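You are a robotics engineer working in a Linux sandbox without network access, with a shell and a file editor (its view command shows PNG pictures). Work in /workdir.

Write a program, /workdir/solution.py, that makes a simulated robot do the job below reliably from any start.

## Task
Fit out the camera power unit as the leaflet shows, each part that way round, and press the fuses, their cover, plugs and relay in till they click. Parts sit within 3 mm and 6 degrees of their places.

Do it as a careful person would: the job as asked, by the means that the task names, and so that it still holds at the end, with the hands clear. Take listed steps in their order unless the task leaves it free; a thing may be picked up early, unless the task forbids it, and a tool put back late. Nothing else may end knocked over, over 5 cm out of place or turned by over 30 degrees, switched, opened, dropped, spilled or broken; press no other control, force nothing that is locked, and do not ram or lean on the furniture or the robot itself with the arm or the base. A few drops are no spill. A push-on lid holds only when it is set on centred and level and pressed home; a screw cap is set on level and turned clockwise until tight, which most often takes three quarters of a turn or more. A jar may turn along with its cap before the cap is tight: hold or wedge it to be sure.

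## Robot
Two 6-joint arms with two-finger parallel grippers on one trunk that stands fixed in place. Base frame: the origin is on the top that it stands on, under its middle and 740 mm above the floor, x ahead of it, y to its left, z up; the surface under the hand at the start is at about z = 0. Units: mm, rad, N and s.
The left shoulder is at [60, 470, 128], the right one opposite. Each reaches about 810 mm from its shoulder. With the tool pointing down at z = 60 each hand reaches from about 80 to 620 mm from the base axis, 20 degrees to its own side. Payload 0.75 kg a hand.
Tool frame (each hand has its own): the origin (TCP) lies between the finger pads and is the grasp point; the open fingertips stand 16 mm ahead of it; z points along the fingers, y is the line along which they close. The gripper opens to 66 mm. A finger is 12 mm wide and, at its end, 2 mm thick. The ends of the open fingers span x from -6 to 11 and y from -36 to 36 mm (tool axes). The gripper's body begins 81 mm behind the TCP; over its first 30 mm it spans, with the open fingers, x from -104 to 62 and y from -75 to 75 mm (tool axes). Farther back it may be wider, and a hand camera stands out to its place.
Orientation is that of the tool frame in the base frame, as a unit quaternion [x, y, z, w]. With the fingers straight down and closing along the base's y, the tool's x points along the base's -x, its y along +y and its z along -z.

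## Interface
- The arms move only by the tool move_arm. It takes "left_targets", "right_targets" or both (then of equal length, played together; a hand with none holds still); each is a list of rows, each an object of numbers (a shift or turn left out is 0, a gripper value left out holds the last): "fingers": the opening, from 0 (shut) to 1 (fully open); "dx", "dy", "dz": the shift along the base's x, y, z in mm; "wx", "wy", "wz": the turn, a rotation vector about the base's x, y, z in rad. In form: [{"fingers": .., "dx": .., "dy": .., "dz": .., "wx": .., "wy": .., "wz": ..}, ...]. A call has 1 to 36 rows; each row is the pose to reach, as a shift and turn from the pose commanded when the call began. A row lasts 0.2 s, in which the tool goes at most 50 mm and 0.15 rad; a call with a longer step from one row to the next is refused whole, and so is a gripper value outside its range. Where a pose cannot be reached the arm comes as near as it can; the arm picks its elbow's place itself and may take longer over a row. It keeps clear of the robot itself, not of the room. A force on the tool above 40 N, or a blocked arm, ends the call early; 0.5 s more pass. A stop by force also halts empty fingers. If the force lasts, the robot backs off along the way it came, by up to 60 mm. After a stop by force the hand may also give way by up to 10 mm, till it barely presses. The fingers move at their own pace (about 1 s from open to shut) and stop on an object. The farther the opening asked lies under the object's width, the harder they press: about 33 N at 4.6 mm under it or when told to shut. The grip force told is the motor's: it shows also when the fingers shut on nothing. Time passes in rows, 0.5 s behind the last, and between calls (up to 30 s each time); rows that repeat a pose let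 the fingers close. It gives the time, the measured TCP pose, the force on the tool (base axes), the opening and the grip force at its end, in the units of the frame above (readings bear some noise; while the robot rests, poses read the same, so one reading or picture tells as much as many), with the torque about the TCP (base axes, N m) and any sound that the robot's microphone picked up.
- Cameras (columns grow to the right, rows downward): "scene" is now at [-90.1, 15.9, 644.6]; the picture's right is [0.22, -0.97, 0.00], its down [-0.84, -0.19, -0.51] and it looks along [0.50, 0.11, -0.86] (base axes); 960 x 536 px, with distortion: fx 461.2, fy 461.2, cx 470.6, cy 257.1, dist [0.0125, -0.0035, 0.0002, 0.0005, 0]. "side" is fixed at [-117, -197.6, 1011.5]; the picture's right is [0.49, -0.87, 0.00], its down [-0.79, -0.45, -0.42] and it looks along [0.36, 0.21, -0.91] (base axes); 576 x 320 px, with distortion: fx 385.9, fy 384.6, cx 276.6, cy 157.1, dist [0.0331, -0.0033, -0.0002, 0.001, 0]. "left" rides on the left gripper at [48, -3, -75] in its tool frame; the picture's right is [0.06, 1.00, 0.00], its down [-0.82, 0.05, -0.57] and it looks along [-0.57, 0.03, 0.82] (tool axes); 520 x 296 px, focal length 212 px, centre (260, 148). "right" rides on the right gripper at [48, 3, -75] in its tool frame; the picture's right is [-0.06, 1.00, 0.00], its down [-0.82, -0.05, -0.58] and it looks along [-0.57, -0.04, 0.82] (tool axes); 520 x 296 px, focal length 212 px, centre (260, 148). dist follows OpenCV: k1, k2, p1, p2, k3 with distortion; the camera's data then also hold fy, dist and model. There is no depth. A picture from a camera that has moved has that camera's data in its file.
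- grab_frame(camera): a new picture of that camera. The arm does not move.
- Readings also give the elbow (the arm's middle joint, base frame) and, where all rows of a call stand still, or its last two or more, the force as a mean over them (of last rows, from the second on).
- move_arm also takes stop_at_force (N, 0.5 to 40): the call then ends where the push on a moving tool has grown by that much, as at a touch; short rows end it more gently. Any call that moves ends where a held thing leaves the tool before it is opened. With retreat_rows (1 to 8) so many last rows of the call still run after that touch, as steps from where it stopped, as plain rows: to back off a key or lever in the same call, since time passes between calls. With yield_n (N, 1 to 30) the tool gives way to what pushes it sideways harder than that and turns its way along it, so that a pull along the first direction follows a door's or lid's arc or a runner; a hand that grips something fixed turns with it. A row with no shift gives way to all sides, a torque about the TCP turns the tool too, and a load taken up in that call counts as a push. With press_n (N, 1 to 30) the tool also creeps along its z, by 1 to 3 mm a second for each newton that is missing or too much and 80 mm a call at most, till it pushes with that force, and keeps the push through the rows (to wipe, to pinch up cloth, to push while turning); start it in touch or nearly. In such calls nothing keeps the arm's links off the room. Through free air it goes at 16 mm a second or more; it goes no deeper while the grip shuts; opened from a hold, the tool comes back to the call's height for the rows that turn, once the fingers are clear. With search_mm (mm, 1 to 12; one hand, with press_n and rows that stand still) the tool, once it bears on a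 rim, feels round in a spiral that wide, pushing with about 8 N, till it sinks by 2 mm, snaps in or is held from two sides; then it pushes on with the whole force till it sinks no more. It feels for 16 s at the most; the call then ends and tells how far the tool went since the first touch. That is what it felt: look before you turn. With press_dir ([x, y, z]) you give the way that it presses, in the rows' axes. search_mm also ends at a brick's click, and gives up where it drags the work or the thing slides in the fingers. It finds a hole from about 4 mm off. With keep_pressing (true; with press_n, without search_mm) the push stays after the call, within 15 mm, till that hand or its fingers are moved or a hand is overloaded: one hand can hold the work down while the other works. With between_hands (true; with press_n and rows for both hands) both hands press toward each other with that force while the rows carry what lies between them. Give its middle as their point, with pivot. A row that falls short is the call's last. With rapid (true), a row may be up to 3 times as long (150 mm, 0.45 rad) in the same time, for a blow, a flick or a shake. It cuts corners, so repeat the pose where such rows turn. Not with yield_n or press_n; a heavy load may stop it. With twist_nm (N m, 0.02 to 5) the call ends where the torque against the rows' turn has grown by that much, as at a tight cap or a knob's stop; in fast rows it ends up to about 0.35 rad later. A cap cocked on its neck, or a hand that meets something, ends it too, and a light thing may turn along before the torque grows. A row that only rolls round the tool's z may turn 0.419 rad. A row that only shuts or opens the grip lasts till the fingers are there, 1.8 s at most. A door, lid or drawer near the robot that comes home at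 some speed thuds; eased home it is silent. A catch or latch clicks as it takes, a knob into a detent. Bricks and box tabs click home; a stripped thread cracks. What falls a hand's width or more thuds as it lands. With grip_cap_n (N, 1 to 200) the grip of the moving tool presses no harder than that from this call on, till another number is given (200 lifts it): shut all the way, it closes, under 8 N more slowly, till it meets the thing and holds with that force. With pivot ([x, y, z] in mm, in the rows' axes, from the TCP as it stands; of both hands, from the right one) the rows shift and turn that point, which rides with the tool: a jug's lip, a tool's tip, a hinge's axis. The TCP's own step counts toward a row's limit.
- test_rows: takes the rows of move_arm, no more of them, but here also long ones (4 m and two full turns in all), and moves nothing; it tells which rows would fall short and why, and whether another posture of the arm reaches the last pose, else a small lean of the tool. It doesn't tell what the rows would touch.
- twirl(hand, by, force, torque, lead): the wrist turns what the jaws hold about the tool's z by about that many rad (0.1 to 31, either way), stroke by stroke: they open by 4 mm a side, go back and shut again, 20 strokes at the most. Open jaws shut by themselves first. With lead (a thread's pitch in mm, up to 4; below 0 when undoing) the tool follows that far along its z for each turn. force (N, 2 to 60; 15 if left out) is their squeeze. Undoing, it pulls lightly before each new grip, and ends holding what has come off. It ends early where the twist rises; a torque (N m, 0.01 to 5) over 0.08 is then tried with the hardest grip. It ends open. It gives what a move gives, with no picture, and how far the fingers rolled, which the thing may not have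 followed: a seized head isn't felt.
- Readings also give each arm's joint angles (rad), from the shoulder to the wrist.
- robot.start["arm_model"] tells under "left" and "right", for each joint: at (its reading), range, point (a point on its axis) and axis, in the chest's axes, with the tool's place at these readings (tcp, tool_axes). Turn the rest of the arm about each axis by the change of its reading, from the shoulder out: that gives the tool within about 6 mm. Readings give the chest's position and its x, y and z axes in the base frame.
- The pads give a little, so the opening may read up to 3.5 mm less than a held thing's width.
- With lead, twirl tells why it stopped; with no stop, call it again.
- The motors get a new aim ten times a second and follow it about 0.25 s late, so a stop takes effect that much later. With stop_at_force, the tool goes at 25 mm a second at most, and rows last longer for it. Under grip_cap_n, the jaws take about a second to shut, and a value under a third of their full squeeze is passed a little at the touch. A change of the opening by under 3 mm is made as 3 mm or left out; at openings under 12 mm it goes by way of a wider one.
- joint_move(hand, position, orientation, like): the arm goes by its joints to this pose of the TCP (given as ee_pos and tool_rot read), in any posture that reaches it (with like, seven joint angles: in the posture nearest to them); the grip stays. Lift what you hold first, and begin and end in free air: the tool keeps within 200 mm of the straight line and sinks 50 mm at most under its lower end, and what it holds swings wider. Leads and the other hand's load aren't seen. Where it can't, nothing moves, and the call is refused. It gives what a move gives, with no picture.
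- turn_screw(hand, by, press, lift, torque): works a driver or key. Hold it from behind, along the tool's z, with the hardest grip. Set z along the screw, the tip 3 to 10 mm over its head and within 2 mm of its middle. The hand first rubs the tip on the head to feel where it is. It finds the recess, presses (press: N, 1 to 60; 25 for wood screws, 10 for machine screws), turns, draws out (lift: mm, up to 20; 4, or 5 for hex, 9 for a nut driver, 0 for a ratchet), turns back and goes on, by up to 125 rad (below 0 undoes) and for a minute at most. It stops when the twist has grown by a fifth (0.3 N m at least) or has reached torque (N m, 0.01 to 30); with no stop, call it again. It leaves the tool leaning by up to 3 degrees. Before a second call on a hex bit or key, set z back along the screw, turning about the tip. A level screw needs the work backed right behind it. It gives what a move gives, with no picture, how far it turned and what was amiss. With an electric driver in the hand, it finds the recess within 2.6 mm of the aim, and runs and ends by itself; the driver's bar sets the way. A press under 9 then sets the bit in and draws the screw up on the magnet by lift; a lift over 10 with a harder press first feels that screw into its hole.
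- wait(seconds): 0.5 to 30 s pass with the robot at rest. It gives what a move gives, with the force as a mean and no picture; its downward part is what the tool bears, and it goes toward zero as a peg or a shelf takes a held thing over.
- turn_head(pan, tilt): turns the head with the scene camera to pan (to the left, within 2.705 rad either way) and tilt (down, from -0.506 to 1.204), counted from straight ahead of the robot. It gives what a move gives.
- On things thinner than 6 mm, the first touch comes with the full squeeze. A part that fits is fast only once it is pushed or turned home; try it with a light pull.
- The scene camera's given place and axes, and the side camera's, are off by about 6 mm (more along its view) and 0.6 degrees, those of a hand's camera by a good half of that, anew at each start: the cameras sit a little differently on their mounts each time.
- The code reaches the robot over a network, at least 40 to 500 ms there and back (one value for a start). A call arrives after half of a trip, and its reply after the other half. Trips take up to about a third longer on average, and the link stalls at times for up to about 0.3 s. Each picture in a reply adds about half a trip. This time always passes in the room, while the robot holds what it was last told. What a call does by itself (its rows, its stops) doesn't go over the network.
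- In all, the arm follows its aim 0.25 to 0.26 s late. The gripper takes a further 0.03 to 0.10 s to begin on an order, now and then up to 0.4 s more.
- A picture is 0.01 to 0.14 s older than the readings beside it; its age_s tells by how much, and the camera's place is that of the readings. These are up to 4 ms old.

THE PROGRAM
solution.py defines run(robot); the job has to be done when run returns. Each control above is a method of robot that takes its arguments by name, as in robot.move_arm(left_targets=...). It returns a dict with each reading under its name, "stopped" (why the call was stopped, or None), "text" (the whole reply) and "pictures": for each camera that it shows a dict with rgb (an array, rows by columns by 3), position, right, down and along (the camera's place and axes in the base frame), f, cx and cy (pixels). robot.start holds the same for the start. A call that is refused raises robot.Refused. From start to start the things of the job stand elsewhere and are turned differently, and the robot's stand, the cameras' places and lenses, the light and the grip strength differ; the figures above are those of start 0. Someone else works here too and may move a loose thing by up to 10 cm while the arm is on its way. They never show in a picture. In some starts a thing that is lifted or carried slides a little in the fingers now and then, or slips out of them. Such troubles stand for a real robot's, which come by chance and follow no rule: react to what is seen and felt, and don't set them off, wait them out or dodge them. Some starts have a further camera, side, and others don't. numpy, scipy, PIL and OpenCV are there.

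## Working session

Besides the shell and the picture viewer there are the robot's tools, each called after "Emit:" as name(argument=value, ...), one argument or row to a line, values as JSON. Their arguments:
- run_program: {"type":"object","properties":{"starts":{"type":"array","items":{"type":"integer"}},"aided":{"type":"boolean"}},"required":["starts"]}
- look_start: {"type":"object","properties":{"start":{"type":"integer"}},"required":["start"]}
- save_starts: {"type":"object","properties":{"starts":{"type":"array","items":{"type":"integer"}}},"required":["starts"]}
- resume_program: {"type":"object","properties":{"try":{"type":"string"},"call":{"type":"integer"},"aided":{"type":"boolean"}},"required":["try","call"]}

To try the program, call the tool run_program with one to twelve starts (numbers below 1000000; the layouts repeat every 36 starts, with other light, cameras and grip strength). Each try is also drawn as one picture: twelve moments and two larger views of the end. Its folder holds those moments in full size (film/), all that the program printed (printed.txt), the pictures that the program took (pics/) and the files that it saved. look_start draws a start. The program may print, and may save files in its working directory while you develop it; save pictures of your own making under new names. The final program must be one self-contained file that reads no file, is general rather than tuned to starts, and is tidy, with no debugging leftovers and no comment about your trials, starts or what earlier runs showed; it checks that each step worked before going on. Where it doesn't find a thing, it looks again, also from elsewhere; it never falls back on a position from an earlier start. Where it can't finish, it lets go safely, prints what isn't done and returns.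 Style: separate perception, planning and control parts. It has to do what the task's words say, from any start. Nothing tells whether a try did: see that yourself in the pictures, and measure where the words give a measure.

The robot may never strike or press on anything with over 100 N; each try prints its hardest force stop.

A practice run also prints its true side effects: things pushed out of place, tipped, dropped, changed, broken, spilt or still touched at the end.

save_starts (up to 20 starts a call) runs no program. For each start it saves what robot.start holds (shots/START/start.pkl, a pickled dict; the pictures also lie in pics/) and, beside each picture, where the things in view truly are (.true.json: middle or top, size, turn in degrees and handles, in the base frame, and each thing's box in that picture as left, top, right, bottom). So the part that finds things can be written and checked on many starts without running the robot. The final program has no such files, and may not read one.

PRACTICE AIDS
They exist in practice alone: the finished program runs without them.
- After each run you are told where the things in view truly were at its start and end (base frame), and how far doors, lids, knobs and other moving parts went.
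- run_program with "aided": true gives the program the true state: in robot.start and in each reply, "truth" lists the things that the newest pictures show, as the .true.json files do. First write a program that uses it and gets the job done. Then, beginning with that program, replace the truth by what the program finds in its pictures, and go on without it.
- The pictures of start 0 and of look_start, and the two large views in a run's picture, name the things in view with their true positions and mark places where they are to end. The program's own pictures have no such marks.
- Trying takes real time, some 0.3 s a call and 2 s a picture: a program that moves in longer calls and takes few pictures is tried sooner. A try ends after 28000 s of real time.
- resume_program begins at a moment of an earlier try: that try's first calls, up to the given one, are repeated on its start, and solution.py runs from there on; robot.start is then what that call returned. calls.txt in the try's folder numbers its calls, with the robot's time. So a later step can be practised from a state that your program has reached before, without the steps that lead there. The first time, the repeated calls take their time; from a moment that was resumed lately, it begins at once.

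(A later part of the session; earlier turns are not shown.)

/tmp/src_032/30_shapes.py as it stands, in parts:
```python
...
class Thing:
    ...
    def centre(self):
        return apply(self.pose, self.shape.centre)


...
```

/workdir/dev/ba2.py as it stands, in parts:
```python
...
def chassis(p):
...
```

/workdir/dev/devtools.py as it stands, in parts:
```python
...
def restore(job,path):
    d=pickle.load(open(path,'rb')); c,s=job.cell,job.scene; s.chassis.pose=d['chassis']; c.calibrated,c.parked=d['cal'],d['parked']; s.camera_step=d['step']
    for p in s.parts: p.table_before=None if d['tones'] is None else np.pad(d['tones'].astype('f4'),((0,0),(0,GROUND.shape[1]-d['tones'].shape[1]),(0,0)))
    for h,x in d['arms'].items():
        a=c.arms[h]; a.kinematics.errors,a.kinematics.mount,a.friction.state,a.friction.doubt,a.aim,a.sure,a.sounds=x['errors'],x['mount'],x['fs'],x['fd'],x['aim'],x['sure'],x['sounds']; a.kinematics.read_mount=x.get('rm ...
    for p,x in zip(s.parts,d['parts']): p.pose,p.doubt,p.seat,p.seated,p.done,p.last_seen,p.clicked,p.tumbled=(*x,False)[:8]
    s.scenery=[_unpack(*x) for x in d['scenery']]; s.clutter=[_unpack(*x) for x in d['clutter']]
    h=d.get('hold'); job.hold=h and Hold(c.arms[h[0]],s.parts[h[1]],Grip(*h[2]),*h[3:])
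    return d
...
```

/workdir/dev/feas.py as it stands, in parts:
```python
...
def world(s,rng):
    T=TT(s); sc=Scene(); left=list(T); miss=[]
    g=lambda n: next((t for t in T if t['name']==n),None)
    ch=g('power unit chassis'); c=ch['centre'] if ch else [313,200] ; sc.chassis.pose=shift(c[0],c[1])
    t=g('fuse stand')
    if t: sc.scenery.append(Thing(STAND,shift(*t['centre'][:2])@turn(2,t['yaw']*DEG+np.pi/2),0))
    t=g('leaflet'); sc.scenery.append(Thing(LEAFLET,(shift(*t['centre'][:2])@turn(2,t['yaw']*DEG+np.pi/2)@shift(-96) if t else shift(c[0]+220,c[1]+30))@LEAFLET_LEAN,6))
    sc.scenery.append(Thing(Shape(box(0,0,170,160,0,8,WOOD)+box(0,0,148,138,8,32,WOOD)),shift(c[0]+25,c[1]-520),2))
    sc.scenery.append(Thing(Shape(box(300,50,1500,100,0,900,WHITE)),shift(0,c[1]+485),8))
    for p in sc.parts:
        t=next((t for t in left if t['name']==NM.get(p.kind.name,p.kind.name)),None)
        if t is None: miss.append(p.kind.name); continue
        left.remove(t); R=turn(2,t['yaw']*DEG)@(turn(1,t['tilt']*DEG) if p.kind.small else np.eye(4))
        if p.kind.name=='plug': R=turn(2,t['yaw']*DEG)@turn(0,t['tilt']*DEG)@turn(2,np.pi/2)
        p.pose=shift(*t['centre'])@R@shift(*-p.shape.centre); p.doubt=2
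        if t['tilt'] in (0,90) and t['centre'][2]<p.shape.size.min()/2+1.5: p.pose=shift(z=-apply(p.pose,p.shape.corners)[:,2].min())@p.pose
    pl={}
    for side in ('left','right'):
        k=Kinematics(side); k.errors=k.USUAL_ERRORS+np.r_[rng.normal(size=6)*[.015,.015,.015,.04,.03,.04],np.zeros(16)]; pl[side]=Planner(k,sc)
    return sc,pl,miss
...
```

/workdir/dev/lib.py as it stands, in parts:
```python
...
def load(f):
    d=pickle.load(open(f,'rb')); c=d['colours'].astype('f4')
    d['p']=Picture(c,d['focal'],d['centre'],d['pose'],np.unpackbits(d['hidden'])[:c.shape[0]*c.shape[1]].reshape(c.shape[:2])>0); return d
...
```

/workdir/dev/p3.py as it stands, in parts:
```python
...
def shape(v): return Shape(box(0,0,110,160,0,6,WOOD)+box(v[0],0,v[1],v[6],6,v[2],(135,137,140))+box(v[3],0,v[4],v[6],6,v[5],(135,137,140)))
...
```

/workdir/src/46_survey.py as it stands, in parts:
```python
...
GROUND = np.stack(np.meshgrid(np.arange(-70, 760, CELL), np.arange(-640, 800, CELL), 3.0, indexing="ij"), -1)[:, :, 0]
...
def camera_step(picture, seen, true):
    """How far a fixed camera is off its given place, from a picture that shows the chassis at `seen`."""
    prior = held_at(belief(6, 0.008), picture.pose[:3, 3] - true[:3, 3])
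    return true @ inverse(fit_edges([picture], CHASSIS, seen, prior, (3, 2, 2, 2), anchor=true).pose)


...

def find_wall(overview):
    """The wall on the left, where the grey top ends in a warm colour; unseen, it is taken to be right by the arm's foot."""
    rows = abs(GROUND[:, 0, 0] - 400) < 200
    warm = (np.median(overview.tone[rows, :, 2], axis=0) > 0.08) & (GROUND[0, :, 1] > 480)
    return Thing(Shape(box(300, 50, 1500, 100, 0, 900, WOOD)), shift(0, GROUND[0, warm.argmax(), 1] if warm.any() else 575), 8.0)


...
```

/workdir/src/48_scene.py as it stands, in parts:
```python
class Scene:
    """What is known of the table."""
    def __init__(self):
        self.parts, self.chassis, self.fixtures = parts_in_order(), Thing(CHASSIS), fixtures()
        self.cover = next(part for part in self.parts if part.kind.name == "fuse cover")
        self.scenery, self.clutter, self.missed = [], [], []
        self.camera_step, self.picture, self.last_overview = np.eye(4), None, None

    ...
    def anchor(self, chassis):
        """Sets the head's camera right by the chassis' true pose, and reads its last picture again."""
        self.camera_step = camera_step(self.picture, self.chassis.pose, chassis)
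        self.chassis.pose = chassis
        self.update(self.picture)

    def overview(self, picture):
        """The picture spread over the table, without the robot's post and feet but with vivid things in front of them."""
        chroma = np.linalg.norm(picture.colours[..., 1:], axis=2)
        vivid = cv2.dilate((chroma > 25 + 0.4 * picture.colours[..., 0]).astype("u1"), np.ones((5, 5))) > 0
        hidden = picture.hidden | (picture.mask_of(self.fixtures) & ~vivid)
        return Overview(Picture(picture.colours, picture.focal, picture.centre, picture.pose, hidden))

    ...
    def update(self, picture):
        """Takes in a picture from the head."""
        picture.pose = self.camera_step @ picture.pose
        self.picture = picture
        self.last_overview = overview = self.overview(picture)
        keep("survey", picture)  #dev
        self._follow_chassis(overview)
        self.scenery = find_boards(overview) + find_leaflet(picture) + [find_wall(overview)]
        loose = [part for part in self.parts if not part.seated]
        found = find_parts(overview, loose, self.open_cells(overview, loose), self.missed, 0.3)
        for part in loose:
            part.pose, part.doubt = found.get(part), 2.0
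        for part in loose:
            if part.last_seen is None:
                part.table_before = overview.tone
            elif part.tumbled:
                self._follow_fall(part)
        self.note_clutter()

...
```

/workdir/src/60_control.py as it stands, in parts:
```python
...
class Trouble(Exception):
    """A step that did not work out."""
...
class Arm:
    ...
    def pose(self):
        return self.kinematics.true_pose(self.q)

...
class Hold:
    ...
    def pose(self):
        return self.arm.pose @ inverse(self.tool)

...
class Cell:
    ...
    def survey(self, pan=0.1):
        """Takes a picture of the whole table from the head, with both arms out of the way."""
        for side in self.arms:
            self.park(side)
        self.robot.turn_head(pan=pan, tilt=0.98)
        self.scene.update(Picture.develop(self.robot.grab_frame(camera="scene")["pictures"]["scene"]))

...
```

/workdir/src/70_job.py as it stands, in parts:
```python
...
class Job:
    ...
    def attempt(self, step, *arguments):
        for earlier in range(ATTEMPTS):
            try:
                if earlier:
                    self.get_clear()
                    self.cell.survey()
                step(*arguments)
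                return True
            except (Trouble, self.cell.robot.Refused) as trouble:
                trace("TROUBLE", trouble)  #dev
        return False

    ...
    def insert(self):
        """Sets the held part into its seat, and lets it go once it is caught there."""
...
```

```bash
cd /workdir; export OMP_NUM_THREADS=1; python3 - <<'E'
import sys; sys.path.insert(0,'dev'); from ed import sub
sub('70_job.py','''        self.cell.survey()
        if self.scene.chassis.pose is None:
            raise Trouble("the chassis is not in sight")
''','''        for pan in (0.1, 0.45, -0.25):
            self.cell.survey(pan)
            if self.scene.chassis.pose is not None:
                break
        else:
            raise Trouble("the chassis is not in sight")
''')
E
sed -i "s/c=ch\['centre'\] if ch else \[313,200\]/c=ch['centre'] if ch else {31:[263,150],33:[263,200]}.get(s,[313,200])/" dev/feas.py; (python3 dev/feas.py 1 31 33 & python3 dev/feas.py 2 31 33; wait); python3 - <<'E'
import sys; sys.path.insert(0,'dev')
from lib import *
VERBOSE[0]=False
for r in ('032_start33','032_start5','032_start0'):
    p=load(f'runs/{r}/keep/001_survey.pkl')['p']; s=Scene(); t=time.time(); s.update(p)
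    print(r,time.time()-t,[(t.centre.round(),t.shape.size.round()) for t in s.scenery[-1:]+s.clutter],[p.kind.name for p in s.parts if p.pose is None])
E
python3 build.py dev
```

```text
31 [263. 150.] miss 0 batt(161 353) l3.9
31 [263. 150.] miss 0 batt(161 353) l4.1|pink(69 76) r0.7 NARROW l0.1
33 [263. 200.] miss 0 
33 [263. 200.] miss 0 oran(89 -66) l0.3 NARROW
032_start33 7.033481597900391 [(array([300., 756., 450.]), array([1500.,  100.,  900.])), (array([ 684., -321.,  135.]), array([391., 640., 270.])), (array([412., 659., 135.]), array([967., 280., 270.])), (array([ 230., -511.,   28.]), array([ 98., 140.,  55.])), (array([ 377., -511.,   28.]), array([ 88., 100.,  55.])), (array([ 233., -621.,   28.]), array([104.,  40.,  55.])), (array([ 359., -621.,   28.]), array([76., 40., 55.])), (array([ 102., -621.,   28.]), array([74., 40., 55.]))] []
032_start5 7.069242000579834 [(array([300., 700., 450.]), array([1500.,  100.,  900.])), (array([428., 659., 135.]), array([921., 280., 270.])), (array([ 716., -331.,  135.]), array([383., 620., 270.])), (array([ 273., -541.,   28.]), array([ 96., 160.,  55.])), (array([ 418., -541.,   28.]), array([ 90., 120.,  55.])), (array([-18., 369.,  28.]), array([106., 100.,  55.])), (array([  94., -621.,   28.]), array([78., 40., 55.]))] []
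032_start0 6.398576498031616 [(array([300., 628., 450.]), array([1500.,  100.,  900.])), (array([452., 659., 135.]), array([933., 280., 270.])), (array([ 716., -341.,  135.]), array([387., 600., 270.])), (array([ 273., -581.,   28.]), array([ 96., 120.,  55.])), (array([ 414., -591.,   28.]), array([ 90., 100.,  55.])), (array([-59., 339.,  28.]), array([ 24., 200.,  55.])), (array([  61., -341.,   28.]), array([96., 40., 55.]))] []
2598 lines
```

```bash
cd /workdir; export OMP_NUM_THREADS=1; python3 - <<'E'
import sys; sys.path.insert(0,'dev')
from lib import *
VERBOSE[0]=False
for r in sorted(glob.glob('runs/032_*')+glob.glob('runs/030_*')):
    fs=sorted(glob.glob(f'{r}/keep/*_survey.pkl')); out=[]
    for f in fs[:2]:
        d=load(f); p=d['p']; s=Scene(); o=s.overview(p); w=find_wall(o).pose[1,3]; out.append(int(w))
    rows = abs(GROUND[:, 0, 0] - 400) < 200; prof=np.median(o.tone[rows,:,2],axis=0); i=int((w+640)/2)
    ch=[t['centre'][1] for t in d['truth'] or [] if t['name']=='power unit chassis']
    print(r[5:],out,ch,(100*prof[i-30:i+31:5]).astype(int))
E
```

```text
030_start13 [574, 576] [100.0] [ 0  0  1  1  1  2  9 21 22 22 22 22 22]
030_start16 [594, 584] [100.0] [ 0  0  1  1  1  2 14 22 22 22 22 22 22]
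030_start17 [578, 588] [100.0] [ 0  1  1  2  2  2 13 22 22 23 23 22 22]
030_start18 [574, 582] [100.0] [ 0  0  1  1  2  2 12 22 22 22 23 22 22]
030_start19 [602, 588] [100.0] [ 0  0  1  1  1  2  8 20 21 21 21 21 21]
030_start20 [596, 590] [100.0] [ 0  1  1  1  2  2  9 21 21 22 23 22 22]
030_start21 [624, 632] [150.0] [ 1  1  1  2  1  1 12 19 20 20 20 20 19]
030_start22 [572, 578] [100.0] [ 0  0  1  1  2  2  9 21 21 22 22 22 22]
030_start23 [584, 580] [100.0] [ 0  1  1  2  2  2  8 22 22 22 22 22 22]
030_start24 [594, 588] [100.0] [ 0  1  1  1  2  2  8 20 21 21 21 21 21]
030_start25 [582, 586] [100.0] [ 0  1  1  1  2  2 10 23 23 24 24 24 24]
030_start26 [574, 588] [100.0] [ 0  0  1  1  1  1  9 21 21 22 22 22 22]
032_start0 [578, 580] [100.0] [ 0  1  1  1  2  2 13 21 22 23 22 23 22]
032_start27 [578, 576] [100.0] [ 0  0  1  2  3  3 10 22 22 22 22 23 22]
032_start28 [590, 580] [100.0] [ 0  1  1  2  2  2 11 22 21 22 22 22 22]
032_start29 [584, 582] [100.0] [ 0  1  1  1  1  2 10 22 22 22 22 23 22]
032_start30 [586, 584] [100.0] [ 0  1  1  2  2  2 10 22 22 22 22 22 23]
032_start31 [638, 636] [150.0] [ 0  0  1  1  1  1 10 20 21 22 22 22 22]
032_start32 [588, 578] [100.0] [ 0  0  1  1  2  3 10 21 21 22 22 22 22]
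032_start33 [706, 706] [] [ 0  0  0  0  0  0 10 18 19 19 20 20 20]
032_start34 [570, 580] [100.0] [ 0  0  1  1  1  1  8 21 21 22 22 22 22]
032_start35 [644, 628] [150.0] [ 1  0  1  1  1  1 13 21 20 20 20 20 19]
032_start5 [650, 684] [200.0] [ 0  0  0  0  0  0  9 18 19 20 20 19 19]
032_start6 [602, 584] [100.0] [ 0  0  1  2  2  3  9 22 22 23 23 23 22]
```

```bash
cd /workdir; export OMP_NUM_THREADS=1; python3 - <<'E'
import sys; sys.path.insert(0,'dev'); from ed import sub
sub('46_survey.py','def find_wall(overview):','def find_wall(overview, doubt):')
sub('46_survey.py','if warm.any() else 575), 8.0)','if warm.any() else 575), doubt)')
sub('48_scene.py','[find_wall(overview)]','[find_wall(overview, 8.0 if self.anchored else 25.0)]')
sub('48_scene.py','self.camera_step, self.picture, self.last_overview = np.eye(4), None, None','self.camera_step, self.anchored = np.eye(4), False\n        self.picture = self.last_overview = None')
sub('48_scene.py','        self.camera_step = camera_step(self.picture, self.chassis.pose, chassis)\n','        self.camera_step, self.anchored = camera_step(self.picture, self.chassis.pose, chassis), True\n')
E
sed -i "s/s.camera_step=d\['step'\]/s.camera_step=d['step']; s.anchored='left' in d['cal']/" dev/devtools.py; python3 build.py dev
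```

```text
2599 lines
```

Emit:
run_program(
  starts=[33,67,30,62,59,57,39,49,61,71,56,40],
  aided=true,
)

```text
start 33: the program ran to its end; ended at 361 s after 103 calls; force stops 0; side effects: none; picture: runs/033_start33/film.png
truly, at the start (base frame, mm): supply module middle [292.0, 509.0, 17.0], turned 112.0 degrees; backup battery middle [225.0, 405.0, 26.0], turned 7.0 degrees; purple fuse middle [134.0, 352.0, 3.0], turned 106.0 degrees; pink fuse middle [131.0, -41.0, 3.0], turned -134.0 degrees; orange fuse middle [89.0, -66.0, 3.0], turned 31.0 degrees; red fuse middle [417.0, -68.0, 3.0], turned 29.0 degrees; output plug middle [404.0, 162.0, 6.0], turned -90.0 degrees; output plug middle [440.0, 74.0, 6.0], turned 22.0 degrees; output plug middle [352.0, -59.0, 6.0], turned 131.0 degrees; output plug middle [182.0, -210.0, 6.0], turned 167.0 degrees; blue relay middle [-16.0, -88.0, 14.0], turned -23.0 degrees; fuse cover middle [407.0, 449.0, 14.0], turned 91.0 degrees; diode ring middle [330.0, -364.0, 19.0], turned -90.0 degrees; leaflet middle [587.0, -520.0, 133.0], turned -90.0 degrees; power board middle [246.0, -364.0, 21.0], turned -90.0 degrees; tail cap middle [353.0, -655.0, 39.0], turned -78.0 degrees
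truly, at the end (base frame, mm): supply module middle [320.0, 605.0, 17.0], turned 109.0 degrees; backup battery middle [225.0, 405.0, 26.0], turned 7.0 degrees; purple fuse middle [134.0, 352.0, 3.0], turned 106.0 degrees; pink fuse middle [131.0, -41.0, 3.0], turned -134.0 degrees; orange fuse middle [89.0, -66.0, 3.0], turned 31.0 degrees; red fuse middle [417.0, -68.0, 3.0], turned 29.0 degrees; output plug middle [404.0, 162.0, 6.0], turned -90.0 degrees; output plug middle [440.0, 74.0, 6.0], turned 22.0 degrees; output plug middle [352.0, -59.0, 6.0], turned 131.0 degrees; output plug middle [182.0, -210.0, 6.0], turned 167.0 degrees; blue relay middle [-16.0, -88.0, 14.0], turned -23.0 degrees; fuse cover middle [407.0, 449.0, 14.0], turned 91.0 degrees; diode ring middle [330.0, -364.0, 19.0], turned -90.0 degrees; power board middle [246.0, -364.0, 21.0], turned -90.0 degrees; ribbed parts board middle [288.0, -320.0, 8.0], turned -90.0 degrees; tail cap middle [353.0, -655.0, 39.0], turned -78.0 degrees
Not done: supply, battery, purple fuse, pink fuse, orange fuse, red fuse, fuse cover, plug, plug, plug, plug, relay

start 67: the program ran to its end; ended at 515 s after 173 calls; force stops 0; side effects: none; picture: runs/033_start67/film.png
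truly, at the start (base frame, mm): supply module middle [259.0, 509.0, 17.0], turned 13.0 degrees; backup battery middle [161.0, 353.0, 26.0], turned -136.0 degrees; purple fuse middle [109.0, 16.0, 3.0], turned -53.0 degrees; pink fuse middle [69.0, 76.0, 3.0], turned -11.0 degrees; orange fuse middle [232.0, -169.0, 9.0], turned -118.0 degrees; red fuse middle [332.0, -217.0, 3.0], turned 62.0 degrees; output plug middle [390.0, 312.0, 6.0], turned -46.0 degrees; output plug middle [408.0, 107.0, 6.0], turned 135.0 degrees; output plug middle [90.0, -218.0, 6.0], turned -15.0 degrees; output plug middle [421.0, -114.0, 6.0], turned 125.0 degrees; blue relay middle [331.0, -62.0, 14.0], turned -175.0 degrees; fuse cover middle [307.0, 382.0, 14.0], turned -107.0 degrees; diode ring middle [330.0, -414.0, 19.0], turned -90.0 degrees; leaflet middle [587.0, -570.0, 133.0], turned -90.0 degrees; sealing ring middle [330.0, -326.0, 18.0], turned -90.0 degrees; power board middle [246.0, -414.0, 21.0], turned -90.0 degrees
truly, at the end (base frame, mm): supply module middle [320.0, 210.0, 23.0], turned -90.0 degrees; backup battery middle [161.0, 353.0, 26.0], turned -136.0 degrees; purple fuse middle [109.0, 16.0, 3.0], turned -53.0 degrees; pink fuse middle [69.0, 76.0, 3.0], turned -11.0 degrees; orange fuse middle [232.0, -169.0, 9.0], turned -118.0 degrees; red fuse middle [332.0, -217.0, 3.0], turned 62.0 degrees; output plug middle [390.0, 312.0, 6.0], turned -46.0 degrees; output plug middle [408.0, 107.0, 6.0], turned 135.0 degrees; output plug middle [90.0, -218.0, 6.0], turned -15.0 degrees; output plug middle [421.0, -114.0, 6.0], turned 125.0 degrees; blue relay middle [331.0, -62.0, 14.0], turned -175.0 degrees; fuse cover middle [307.0, 382.0, 14.0], turned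 -107.0 degrees; diode ring middle [330.0, -414.0, 19.0], turned -90.0 degrees; power board middle [246.0, -414.0, 21.0], turned -90.0 degrees; ribbed parts board middle [288.0, -370.0, 8.0], turned -90.0 degrees; sealing ring middle [330.0, -326.0, 18.0], turned -90.0 degrees
Not done: battery, purple fuse, pink fuse, orange fuse, red fuse, fuse cover, plug, plug, plug, plug, relay

start 30: the program ran to its end; ended at 2349 s after 1075 calls; force stops 0; side effects: none; picture: runs/033_start30/film.png
truly, at the start (base frame, mm): supply module middle [248.0, 340.0, 17.0], turned 11.0 degrees; backup battery middle [377.0, 337.0, 26.0], turned 80.0 degrees; purple fuse middle [454.0, -138.0, 3.0], turned 159.0 degrees; pink fuse middle [495.0, -38.0, 3.0], turned 37.0 degrees; orange fuse middle [164.0, -212.0, 3.0], turned -176.0 degrees; red fuse middle [363.0, -130.0, 3.0], turned -83.0 degrees; output plug middle [482.0, -84.0, 6.0], turned 87.0 degrees; output plug middle [168.0, -166.0, 6.0], turned -103.0 degrees; output plug middle [374.0, -92.0, 6.0], turned 7.0 degrees; output plug middle [182.0, -70.0, 6.0], turned 64.0 degrees; blue relay middle [496.0, 106.0, 14.0], turned 161.0 degrees; fuse cover middle [475.0, 228.0, 14.0], turned -72.0 degrees; fuse stand middle [278.0, -145.0, 8.0], turned -90.0 degrees; power unit chassis middle [313.0, 100.0, 11.0], turned -90.0 degrees; leaflet middle [637.0, 100.0, 133.0], turned -90.0 degrees; sensor board middle [296.0, -376.0, 23.0], turned -90.0 degrees
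truly, at the end (base frame, mm): supply module middle [369.0, 159.0, 23.0], turned -90.0 degrees; backup battery middle [369.0, 39.0, 32.0], turned -90.0 degrees; purple fuse middle [297.0, 191.0, 22.0], turned -90.0 degrees; pink fuse middle [297.0, 157.0, 23.0], turned -90.0 degrees; orange fuse middle [297.0, 123.0, 22.0], turned -90.0 degrees; red fuse middle [297.0, 89.0, 22.0], turned -91.0 degrees; output plug middle [247.0, 191.0, 24.0], turned 90.0 degrees; output plug middle [247.0, 89.0, 24.0], turned 89.0 degrees; output plug middle [247.0, 157.0, 24.0], turned 90.0 degrees; output plug middle [247.0, 123.0, 24.0], turned 89.0 degrees; blue relay middle [283.0, 24.0, 31.0], turned 180.0 degrees; fuse cover middle [297.0, 140.0, 24.0], turned 90.0 degrees; power board middle [296.0, -464.0, 21.0], turned -90.0 degrees; diode ring middle [380.0, -464.0, 19.0], turned -90.0 degrees; sensor board middle [296.0, -376.0, 23.0], turned -90.0 degrees; ribbed parts board middle [338.0, -420.0, 8.0], turned -90.0 degrees
All parts are fitted.

start 62: the program ran to its end; ended at 1982 s after 858 calls; force stops 0; side effects: none; picture: runs/033_start62/film.png
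truly, at the start (base frame, mm): supply module middle [476.0, 222.0, 17.0], turned 67.0 degrees; backup battery middle [370.0, 379.0, 26.0], turned -124.0 degrees; purple fuse middle [468.0, 15.0, 3.0], turned -133.0 degrees; pink fuse middle [453.0, 103.0, 3.0], turned -87.0 degrees; orange fuse middle [164.0, 76.0, 3.0], turned -151.0 degrees; red fuse middle [337.0, -285.0, 3.0], turned -45.0 degrees; output plug middle [498.0, 72.0, 6.0], turned -107.0 degrees; output plug middle [137.0, 20.0, 6.0], turned -64.0 degrees; output plug middle [394.0, -69.0, 6.0], turned 86.0 degrees; output plug middle [415.0, -146.0, 6.0], turned 38.0 degrees; blue relay middle [480.0, -173.0, 14.0], turned 148.0 degrees; fuse cover middle [487.0, 451.0, 14.0], turned 86.0 degrees; fuse stand middle [278.0, -145.0, 8.0], turned -90.0 degrees; power unit chassis middle [313.0, 100.0, 11.0], turned -90.0 degrees; leaflet middle [637.0, 100.0, 133.0], turned -90.0 degrees; sealing ring middle [380.0, -376.0, 18.0], turned -90.0 degrees
truly, at the end (base frame, mm): supply module middle [369.0, 160.0, 23.0], turned -90.0 degrees; backup battery middle [369.0, 41.0, 32.0], turned -90.0 degrees; purple fuse middle [297.0, 191.0, 22.0], turned -91.0 degrees; pink fuse middle [297.0, 157.0, 22.0], turned -90.0 degrees; orange fuse middle [297.0, 124.0, 22.0], turned -91.0 degrees; red fuse middle [297.0, 89.0, 22.0], turned -90.0 degrees; output plug middle [247.0, 90.0, 24.0], turned 90.0 degrees; output plug middle [247.0, 124.0, 24.0], turned 90.0 degrees; output plug middle [247.0, 192.0, 24.0], turned 89.0 degrees; output plug middle [247.0, 158.0, 24.0], turned 89.0 degrees; blue relay middle [283.0, 25.0, 31.0], turned 179.0 degrees; fuse cover middle [297.0, 140.0, 24.0], turned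 90.0 degrees; power board middle [296.0, -464.0, 21.0], turned -90.0 degrees; diode ring middle [380.0, -464.0, 19.0], turned -90.0 degrees; sensor board middle [296.0, -376.0, 23.0], turned -90.0 degrees; ribbed parts board middle [338.0, -420.0, 8.0], turned -90.0 degrees
All parts are fitted.

start 59: the program ran to its end; ended at 1771 s after 812 calls; force stops 0; side effects: none; picture: runs/033_start59/film.png
truly, at the start (base frame, mm): supply module middle [296.0, 312.0, 17.0], turned 152.0 degrees; backup battery middle [480.0, 195.0, 26.0], turned -81.0 degrees; purple fuse middle [123.0, -145.0, 3.0], turned 7.0 degrees; pink fuse middle [470.0, -242.0, 3.0], turned 142.0 degrees; orange fuse middle [329.0, -175.0, 8.0], turned 1.0 degrees; red fuse middle [134.0, 14.0, 3.0], turned -65.0 degrees; output plug middle [169.0, 173.0, 6.0], turned -134.0 degrees; output plug middle [273.0, -91.0, 12.0], turned -14.0 degrees; output plug middle [400.0, -128.0, 6.0], turned 50.0 degrees; output plug middle [486.0, -52.0, 6.0], turned -164.0 degrees; blue relay middle [307.0, -297.0, 14.0], turned -86.0 degrees; fuse cover middle [576.0, 346.0, 14.0], turned -12.0 degrees; power unit chassis middle [313.0, 100.0, 11.0], turned -90.0 degrees; fuse stand middle [272.0, -151.0, 8.0], turned -89.0 degrees; leaflet middle [627.0, 88.0, 133.0], turned -89.0 degrees; sensor board middle [296.0, -376.0, 23.0], turned -90.0 degrees
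truly, at the end (base frame, mm): supply module middle [370.0, 159.0, 23.0], turned -90.0 degrees; backup battery middle [369.0, 41.0, 32.0], turned -90.0 degrees; purple fuse middle [297.0, 191.0, 23.0], turned -90.0 degrees; pink fuse middle [297.0, 157.0, 22.0], turned 91.0 degrees; orange fuse middle [297.0, 123.0, 22.0], turned 91.0 degrees; red fuse middle [297.0, 89.0, 22.0], turned 90.0 degrees; output plug middle [247.0, 157.0, 24.0], turned 90.0 degrees; output plug middle [247.0, 89.0, 24.0], turned 89.0 degrees; output plug middle [247.0, 191.0, 24.0], turned 90.0 degrees; output plug middle [247.0, 123.0, 24.0], turned 90.0 degrees; blue relay middle [283.0, 24.0, 31.0], turned -180.0 degrees; fuse cover middle [297.0, 140.0, 24.0], turned -90.0 degrees; power board middle [296.0, -464.0, 21.0], turned -90.0 degrees; diode ring middle [380.0, -464.0, 19.0], turned -90.0 degrees; sensor board middle [296.0, -376.0, 23.0], turned -90.0 degrees; ribbed parts board middle [338.0, -420.0, 8.0], turned -90.0 degrees
All parts are fitted.

start 57: the program ran to its end; ended at 1646 s after 734 calls; force stops 0; side effects: none; picture: runs/033_start57/film.png
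truly, at the start (base frame, mm): supply module middle [272.0, 354.0, 17.0], turned 135.0 degrees; backup battery middle [331.0, 492.0, 26.0], turned -93.0 degrees; purple fuse middle [173.0, -10.0, 3.0], turned -132.0 degrees; pink fuse middle [281.0, -229.0, 3.0], turned 43.0 degrees; orange fuse middle [500.0, -118.0, 3.0], turned -137.0 degrees; red fuse middle [342.0, -251.0, 3.0], turned 136.0 degrees; output plug middle [347.0, -23.0, 8.0], turned -119.0 degrees; output plug middle [486.0, -64.0, 6.0], turned -108.0 degrees; output plug middle [473.0, -1.0, 6.0], turned 155.0 degrees; output plug middle [420.0, -236.0, 6.0], turned -150.0 degrees; blue relay middle [481.0, 80.0, 14.0], turned 85.0 degrees; fuse cover middle [437.0, 377.0, 14.0], turned 8.0 degrees; power unit chassis middle [313.0, 150.0, 11.0], turned -90.0 degrees; fuse stand middle [278.0, -95.0, 8.0], turned -90.0 degrees; sensor board middle [296.0, -326.0, 23.0], turned -90.0 degrees; sealing ring middle [380.0, -326.0, 18.0], turned -90.0 degrees
truly, at the end (base frame, mm): supply module middle [369.0, 210.0, 23.0], turned -90.0 degrees; backup battery middle [368.0, 91.0, 32.0], turned -90.0 degrees; purple fuse middle [297.0, 241.0, 22.0], turned -89.0 degrees; pink fuse middle [297.0, 207.0, 22.0], turned -90.0 degrees; orange fuse middle [297.0, 173.0, 22.0], turned -90.0 degrees; red fuse middle [297.0, 139.0, 22.0], turned 90.0 degrees; output plug middle [247.0, 139.0, 24.0], turned 89.0 degrees; output plug middle [247.0, 173.0, 24.0], turned 90.0 degrees; output plug middle [247.0, 207.0, 24.0], turned 90.0 degrees; output plug middle [247.0, 241.0, 24.0], turned 90.0 degrees; blue relay middle [283.0, 74.0, 31.0], turned 178.0 degrees; fuse cover middle [297.0, 190.0,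 24.0], turned 90.0 degrees; power board middle [296.0, -414.0, 21.0], turned -90.0 degrees; diode ring middle [380.0, -414.0, 19.0], turned -90.0 degrees; ribbed parts board middle [338.0, -370.0, 8.0], turned -90.0 degrees; sensor board middle [296.0, -326.0, 23.0], turned -90.0 degrees
All parts are fitted.

start 39: the program ran to its end; ended at 1979 s after 920 calls; force stops 0; side effects: none; picture: runs/033_start39/film.png
truly, at the start (base frame, mm): supply module middle [82.0, 257.0, 17.0], turned 82.0 degrees; backup battery middle [358.0, 322.0, 26.0], turned -169.0 degrees; purple fuse middle [172.0, -57.0, 3.0], turned 153.0 degrees; pink fuse middle [455.0, -65.0, 3.0], turned 19.0 degrees; orange fuse middle [381.0, -78.0, 3.0], turned 49.0 degrees; red fuse middle [183.0, -131.0, 3.0], turned 74.0 degrees; output plug middle [146.0, -182.0, 6.0], turned 43.0 degrees; output plug middle [473.0, -109.0, 6.0], turned -3.0 degrees; output plug middle [524.0, -217.0, 6.0], turned -114.0 degrees; output plug middle [485.0, 172.0, 6.0], turned 3.0 degrees; blue relay middle [382.0, -136.0, 14.0], turned 104.0 degrees; fuse cover middle [335.0, 417.0, 14.0], turned -11.0 degrees; fuse stand middle [278.0, -145.0, 8.0], turned -90.0 degrees; power unit chassis middle [313.0, 100.0, 11.0], turned -90.0 degrees; leaflet middle [617.0, 176.0, 133.0], turned -91.0 degrees; sensor board middle [296.0, -376.0, 23.0], turned -90.0 degrees
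truly, at the end (base frame, mm): supply module middle [370.0, 159.0, 23.0], turned -90.0 degrees; backup battery middle [369.0, 41.0, 32.0], turned -90.0 degrees; purple fuse middle [297.0, 191.0, 22.0], turned -90.0 degrees; pink fuse middle [297.0, 157.0, 22.0], turned -91.0 degrees; orange fuse middle [297.0, 123.0, 22.0], turned -91.0 degrees; red fuse middle [297.0, 89.0, 22.0], turned -91.0 degrees; output plug middle [247.0, 123.0, 24.0], turned 90.0 degrees; output plug middle [247.0, 191.0, 24.0], turned 89.0 degrees; output plug middle [247.0, 89.0, 24.0], turned 90.0 degrees; output plug middle [247.0, 157.0, 24.0], turned 90.0 degrees; blue relay middle [283.0, 24.0, 31.0], turned 179.0 degrees; fuse cover middle [297.0, 140.0, 24.0], turned -90.0 degrees; power board middle [296.0, -464.0, 21.0], turned -90.0 degrees; diode ring middle [380.0, -464.0, 19.0], turned -90.0 degrees; sensor board middle [296.0, -376.0, 23.0], turned -90.0 degrees; ribbed parts board middle [338.0, -420.0, 8.0], turned -90.0 degrees
All parts are fitted.

start 49: the program ran to its end; ended at 1803 s after 863 calls; force stops 0; side effects: none; picture: runs/033_start49/film.png
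truly, at the start (base frame, mm): supply module middle [45.0, 310.0, 17.0], turned -86.0 degrees; backup battery middle [272.0, 303.0, 26.0], turned -19.0 degrees; purple fuse middle [160.0, -237.0, 3.0], turned 150.0 degrees; pink fuse middle [210.0, -183.0, 3.0], turned 90.0 degrees; orange fuse middle [138.0, -32.0, 3.0], turned -165.0 degrees; red fuse middle [220.0, -134.0, 3.0], turned 26.0 degrees; output plug middle [158.0, 13.0, 6.0], turned -115.0 degrees; output plug middle [443.0, 9.0, 6.0], turned 27.0 degrees; output plug middle [80.0, -73.0, 6.0], turned 43.0 degrees; output plug middle [381.0, -59.0, 9.0], turned 68.0 degrees; blue relay middle [374.0, 278.0, 14.0], turned -84.0 degrees; fuse cover middle [412.0, 380.0, 14.0], turned -157.0 degrees; fuse stand middle [315.0, -131.0, 8.0], turned -92.0 degrees; power unit chassis middle [313.0, 100.0, 11.0], turned -90.0 degrees; leaflet middle [591.0, 95.0, 133.0], turned -88.0 degrees; sensor board middle [296.0, -376.0, 23.0], turned -90.0 degrees
truly, at the end (base frame, mm): supply module middle [370.0, 160.0, 23.0], turned -90.0 degrees; backup battery middle [370.0, 40.0, 32.0], turned -90.0 degrees; purple fuse middle [297.0, 191.0, 22.0], turned -90.0 degrees; pink fuse middle [297.0, 157.0, 22.0], turned -88.0 degrees; orange fuse middle [297.0, 123.0, 22.0], turned -91.0 degrees; red fuse middle [297.0, 89.0, 22.0], turned -90.0 degrees; output plug middle [247.0, 191.0, 24.0], turned 90.0 degrees; output plug middle [247.0, 89.0, 24.0], turned 89.0 degrees; output plug middle [247.0, 157.0, 24.0], turned 89.0 degrees; output plug middle [247.0, 123.0, 24.0], turned -90.0 degrees; blue relay middle [283.0, 24.0, 31.0], turned 179.0 degrees; fuse cover middle [297.0, 140.0, 24.0], turned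 90.0 degrees; power board middle [296.0, -464.0, 21.0], turned -90.0 degrees; diode ring middle [380.0, -464.0, 19.0], turned -90.0 degrees; sensor board middle [296.0, -376.0, 23.0], turned -90.0 degrees; ribbed parts board middle [338.0, -420.0, 8.0], turned -90.0 degrees
All parts are fitted.

start 61: the program ran to its end; ended at 1779 s after 769 calls; force stops 0; side effects: none; picture: runs/033_start61/film.png
truly, at the start (base frame, mm): supply module middle [69.0, 306.0, 17.0], turned 148.0 degrees; backup battery middle [329.0, 381.0, 26.0], turned 159.0 degrees; purple fuse middle [168.0, 105.0, 3.0], turned 55.0 degrees; pink fuse middle [208.0, -324.0, 3.0], turned 161.0 degrees; orange fuse middle [189.0, -170.0, 3.0], turned -108.0 degrees; red fuse middle [420.0, -124.0, 3.0], turned 91.0 degrees; output plug middle [384.0, -219.0, 6.0], turned 100.0 degrees; output plug middle [106.0, 66.0, 6.0], turned -145.0 degrees; output plug middle [463.0, -3.0, 6.0], turned 177.0 degrees; output plug middle [363.0, -269.0, 6.0], turned 35.0 degrees; blue relay middle [48.0, -99.0, 14.0], turned -67.0 degrees; fuse cover middle [432.0, 401.0, 14.0], turned 82.0 degrees; power unit chassis middle [313.0, 100.0, 11.0], turned -90.0 degrees; leaflet middle [616.0, 91.0, 133.0], turned -90.0 degrees; sensor board middle [296.0, -376.0, 23.0], turned -90.0 degrees; sealing ring middle [380.0, -376.0, 18.0], turned -90.0 degrees
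truly, at the end (base frame, mm): supply module middle [370.0, 160.0, 23.0], turned -90.0 degrees; backup battery middle [370.0, 41.0, 32.0], turned -90.0 degrees; purple fuse middle [297.0, 191.0, 22.0], turned -91.0 degrees; pink fuse middle [297.0, 157.0, 22.0], turned -90.0 degrees; orange fuse middle [297.0, 123.0, 22.0], turned -91.0 degrees; red fuse middle [297.0, 89.0, 22.0], turned -90.0 degrees; output plug middle [247.0, 157.0, 24.0], turned 90.0 degrees; output plug middle [247.0, 123.0, 24.0], turned 89.0 degrees; output plug middle [247.0, 191.0, 24.0], turned 90.0 degrees; output plug middle [247.0, 89.0, 24.0], turned 90.0 degrees; blue relay middle [283.0, 24.0, 31.0], turned 180.0 degrees; fuse cover middle [297.0, 140.0, 24.0], turned -90.0 degrees; power board middle [296.0, -464.0, 21.0], turned -90.0 degrees; diode ring middle [380.0, -464.0, 19.0], turned -90.0 degrees; sensor board middle [296.0, -376.0, 23.0], turned -90.0 degrees; ribbed parts board middle [338.0, -420.0, 8.0], turned -90.0 degrees
All parts are fitted.

start 71: the program ran to its end; ended at 1572 s after 760 calls; force stops 0; side effects: none; picture: runs/033_start71/film.png
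truly, at the start (base frame, mm): supply module middle [90.0, 308.0, 17.0], turned 121.0 degrees; backup battery middle [275.0, 363.0, 26.0], turned 69.0 degrees; purple fuse middle [344.0, -208.0, 3.0], turned -21.0 degrees; pink fuse middle [407.0, -121.0, 3.0], turned -6.0 degrees; orange fuse middle [80.0, -136.0, 3.0], turned -108.0 degrees; red fuse middle [422.0, 239.0, 3.0], turned -55.0 degrees; output plug middle [471.0, -156.0, 6.0], turned 90.0 degrees; output plug middle [310.0, -14.0, 12.0], turned 80.0 degrees; output plug middle [212.0, -221.0, 6.0], turned -156.0 degrees; output plug middle [122.0, 46.0, 6.0], turned 77.0 degrees; blue relay middle [415.0, 55.0, 14.0], turned -150.0 degrees; fuse cover middle [409.0, 410.0, 14.0], turned -116.0 degrees; fuse stand middle [299.0, -79.0, 8.0], turned -93.0 degrees; power unit chassis middle [263.0, 150.0, 11.0], turned -90.0 degrees; leaflet middle [587.0, 150.0, 133.0], turned -90.0 degrees; sealing ring middle [330.0, -326.0, 18.0], turned -90.0 degrees
truly, at the end (base frame, mm): supply module middle [319.0, 209.0, 23.0], turned -90.0 degrees; backup battery middle [319.0, 90.0, 32.0], turned -90.0 degrees; purple fuse middle [247.0, 241.0, 22.0], turned 90.0 degrees; pink fuse middle [247.0, 207.0, 22.0], turned -90.0 degrees; orange fuse middle [247.0, 173.0, 22.0], turned -90.0 degrees; red fuse middle [247.0, 139.0, 22.0], turned -90.0 degrees; output plug middle [197.0, 241.0, 24.0], turned 90.0 degrees; output plug middle [197.0, 139.0, 24.0], turned 90.0 degrees; output plug middle [197.0, 207.0, 24.0], turned 90.0 degrees; output plug middle [197.0, 173.0, 24.0], turned 90.0 degrees; blue relay middle [233.0, 74.0, 31.0], turned 180.0 degrees; fuse cover middle [247.0, 190.0, 24.0],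 turned -90.0 degrees; diode ring middle [330.0, -414.0, 19.0], turned -90.0 degrees; power board middle [246.0, -414.0, 21.0], turned -90.0 degrees; ribbed parts board middle [288.0, -370.0, 8.0], turned -90.0 degrees; sealing ring middle [330.0, -326.0, 18.0], turned -90.0 degrees
All parts are fitted.

start 56: the program ran to its end; ended at 1862 s after 861 calls; force stops 0; side effects: none; picture: runs/033_start56/film.png
truly, at the start (base frame, mm): supply module middle [201.0, 354.0, 17.0], turned -102.0 degrees; backup battery middle [62.0, 255.0, 26.0], turned -69.0 degrees; purple fuse middle [489.0, -21.0, 3.0], turned -96.0 degrees; pink fuse middle [462.0, 124.0, 3.0], turned 140.0 degrees; orange fuse middle [451.0, -134.0, 9.0], turned -53.0 degrees; red fuse middle [487.0, 56.0, 3.0], turned -133.0 degrees; output plug middle [152.0, 211.0, 6.0], turned -112.0 degrees; output plug middle [254.0, -189.0, 6.0], turned 105.0 degrees; output plug middle [448.0, 187.0, 6.0], turned 150.0 degrees; output plug middle [188.0, -219.0, 6.0], turned -93.0 degrees; blue relay middle [250.0, -110.0, 14.0], turned -141.0 degrees; fuse cover middle [500.0, 417.0, 14.0], turned 91.0 degrees; power unit chassis middle [313.0, 100.0, 11.0], turned -90.0 degrees; fuse stand middle [391.0, -178.0, 8.0], turned -101.0 degrees; leaflet middle [624.0, 78.0, 133.0], turned -88.0 degrees; sensor board middle [296.0, -376.0, 23.0], turned -90.0 degrees
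truly, at the end (base frame, mm): supply module middle [370.0, 159.0, 23.0], turned -90.0 degrees; backup battery middle [369.0, 40.0, 32.0], turned -90.0 degrees; purple fuse middle [297.0, 191.0, 22.0], turned -90.0 degrees; pink fuse middle [297.0, 157.0, 22.0], turned -90.0 degrees; orange fuse middle [297.0, 123.0, 22.0], turned -90.0 degrees; red fuse middle [297.0, 89.0, 22.0], turned -90.0 degrees; output plug middle [247.0, 191.0, 24.0], turned 90.0 degrees; output plug middle [247.0, 157.0, 24.0], turned 89.0 degrees; output plug middle [247.0, 123.0, 24.0], turned 90.0 degrees; output plug middle [247.0, 89.0, 24.0], turned 88.0 degrees; blue relay middle [283.0, 24.0, 31.0], turned 179.0 degrees; fuse cover middle [297.0, 140.0, 24.0], turned 90.0 degrees; power board middle [296.0, -464.0, 21.0], turned -90.0 degrees; diode ring middle [380.0, -464.0, 19.0], turned -90.0 degrees; sensor board middle [296.0, -376.0, 23.0], turned -90.0 degrees; ribbed parts board middle [338.0, -420.0, 8.0], turned -90.0 degrees
All parts are fitted.

start 40: the program ran to its end; ended at 1593 s after 757 calls; force stops 0; side effects: none; picture: runs/033_start40/film.png
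truly, at the start (base frame, mm): supply module middle [267.0, 350.0, 17.0], turned 27.0 degrees; backup battery middle [55.0, 124.0, 26.0], turned 117.0 degrees; purple fuse middle [339.0, -102.0, 3.0], turned -79.0 degrees; pink fuse middle [427.0, 155.0, 3.0], turned -83.0 degrees; orange fuse middle [397.0, 76.0, 3.0], turned 127.0 degrees; red fuse middle [134.0, -180.0, 3.0], turned 135.0 degrees; output plug middle [443.0, 36.0, 6.0], turned -140.0 degrees; output plug middle [352.0, -204.0, 6.0], turned 83.0 degrees; output plug middle [88.0, 34.0, 6.0], turned -93.0 degrees; output plug middle [143.0, -244.0, 6.0], turned 93.0 degrees; blue relay middle [459.0, -114.0, 14.0], turned -27.0 degrees; fuse cover middle [408.0, 355.0, 14.0], turned -133.0 degrees; fuse stand middle [228.0, -95.0, 8.0], turned -90.0 degrees; power unit chassis middle [263.0, 150.0, 11.0], turned -90.0 degrees; sealing ring middle [330.0, -326.0, 18.0], turned -90.0 degrees; sensor board middle [246.0, -326.0, 23.0], turned -90.0 degrees
truly, at the end (base frame, mm): supply module middle [319.0, 210.0, 23.0], turned -90.0 degrees; backup battery middle [319.0, 90.0, 32.0], turned -90.0 degrees; purple fuse middle [247.0, 241.0, 22.0], turned 90.0 degrees; pink fuse middle [247.0, 207.0, 22.0], turned -90.0 degrees; orange fuse middle [247.0, 173.0, 22.0], turned -90.0 degrees; red fuse middle [247.0, 139.0, 22.0], turned -90.0 degrees; output plug middle [197.0, 207.0, 24.0], turned 90.0 degrees; output plug middle [197.0, 241.0, 24.0], turned 90.0 degrees; output plug middle [197.0, 139.0, 24.0], turned 90.0 degrees; output plug middle [197.0, 173.0, 24.0], turned 90.0 degrees; blue relay middle [233.0, 74.0, 31.0], turned 179.0 degrees; fuse cover middle [247.0, 190.0, 24.0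], turned 90.0 degrees; diode ring middle [330.0, -414.0, 19.0], turned -90.0 degrees; power board middle [246.0, -414.0, 21.0], turned -90.0 degrees; ribbed parts board middle [288.0, -370.0, 8.0], turned -90.0 degrees; sensor board middle [246.0, -326.0, 23.0], turned -90.0 degrees
All parts are fitted.
```

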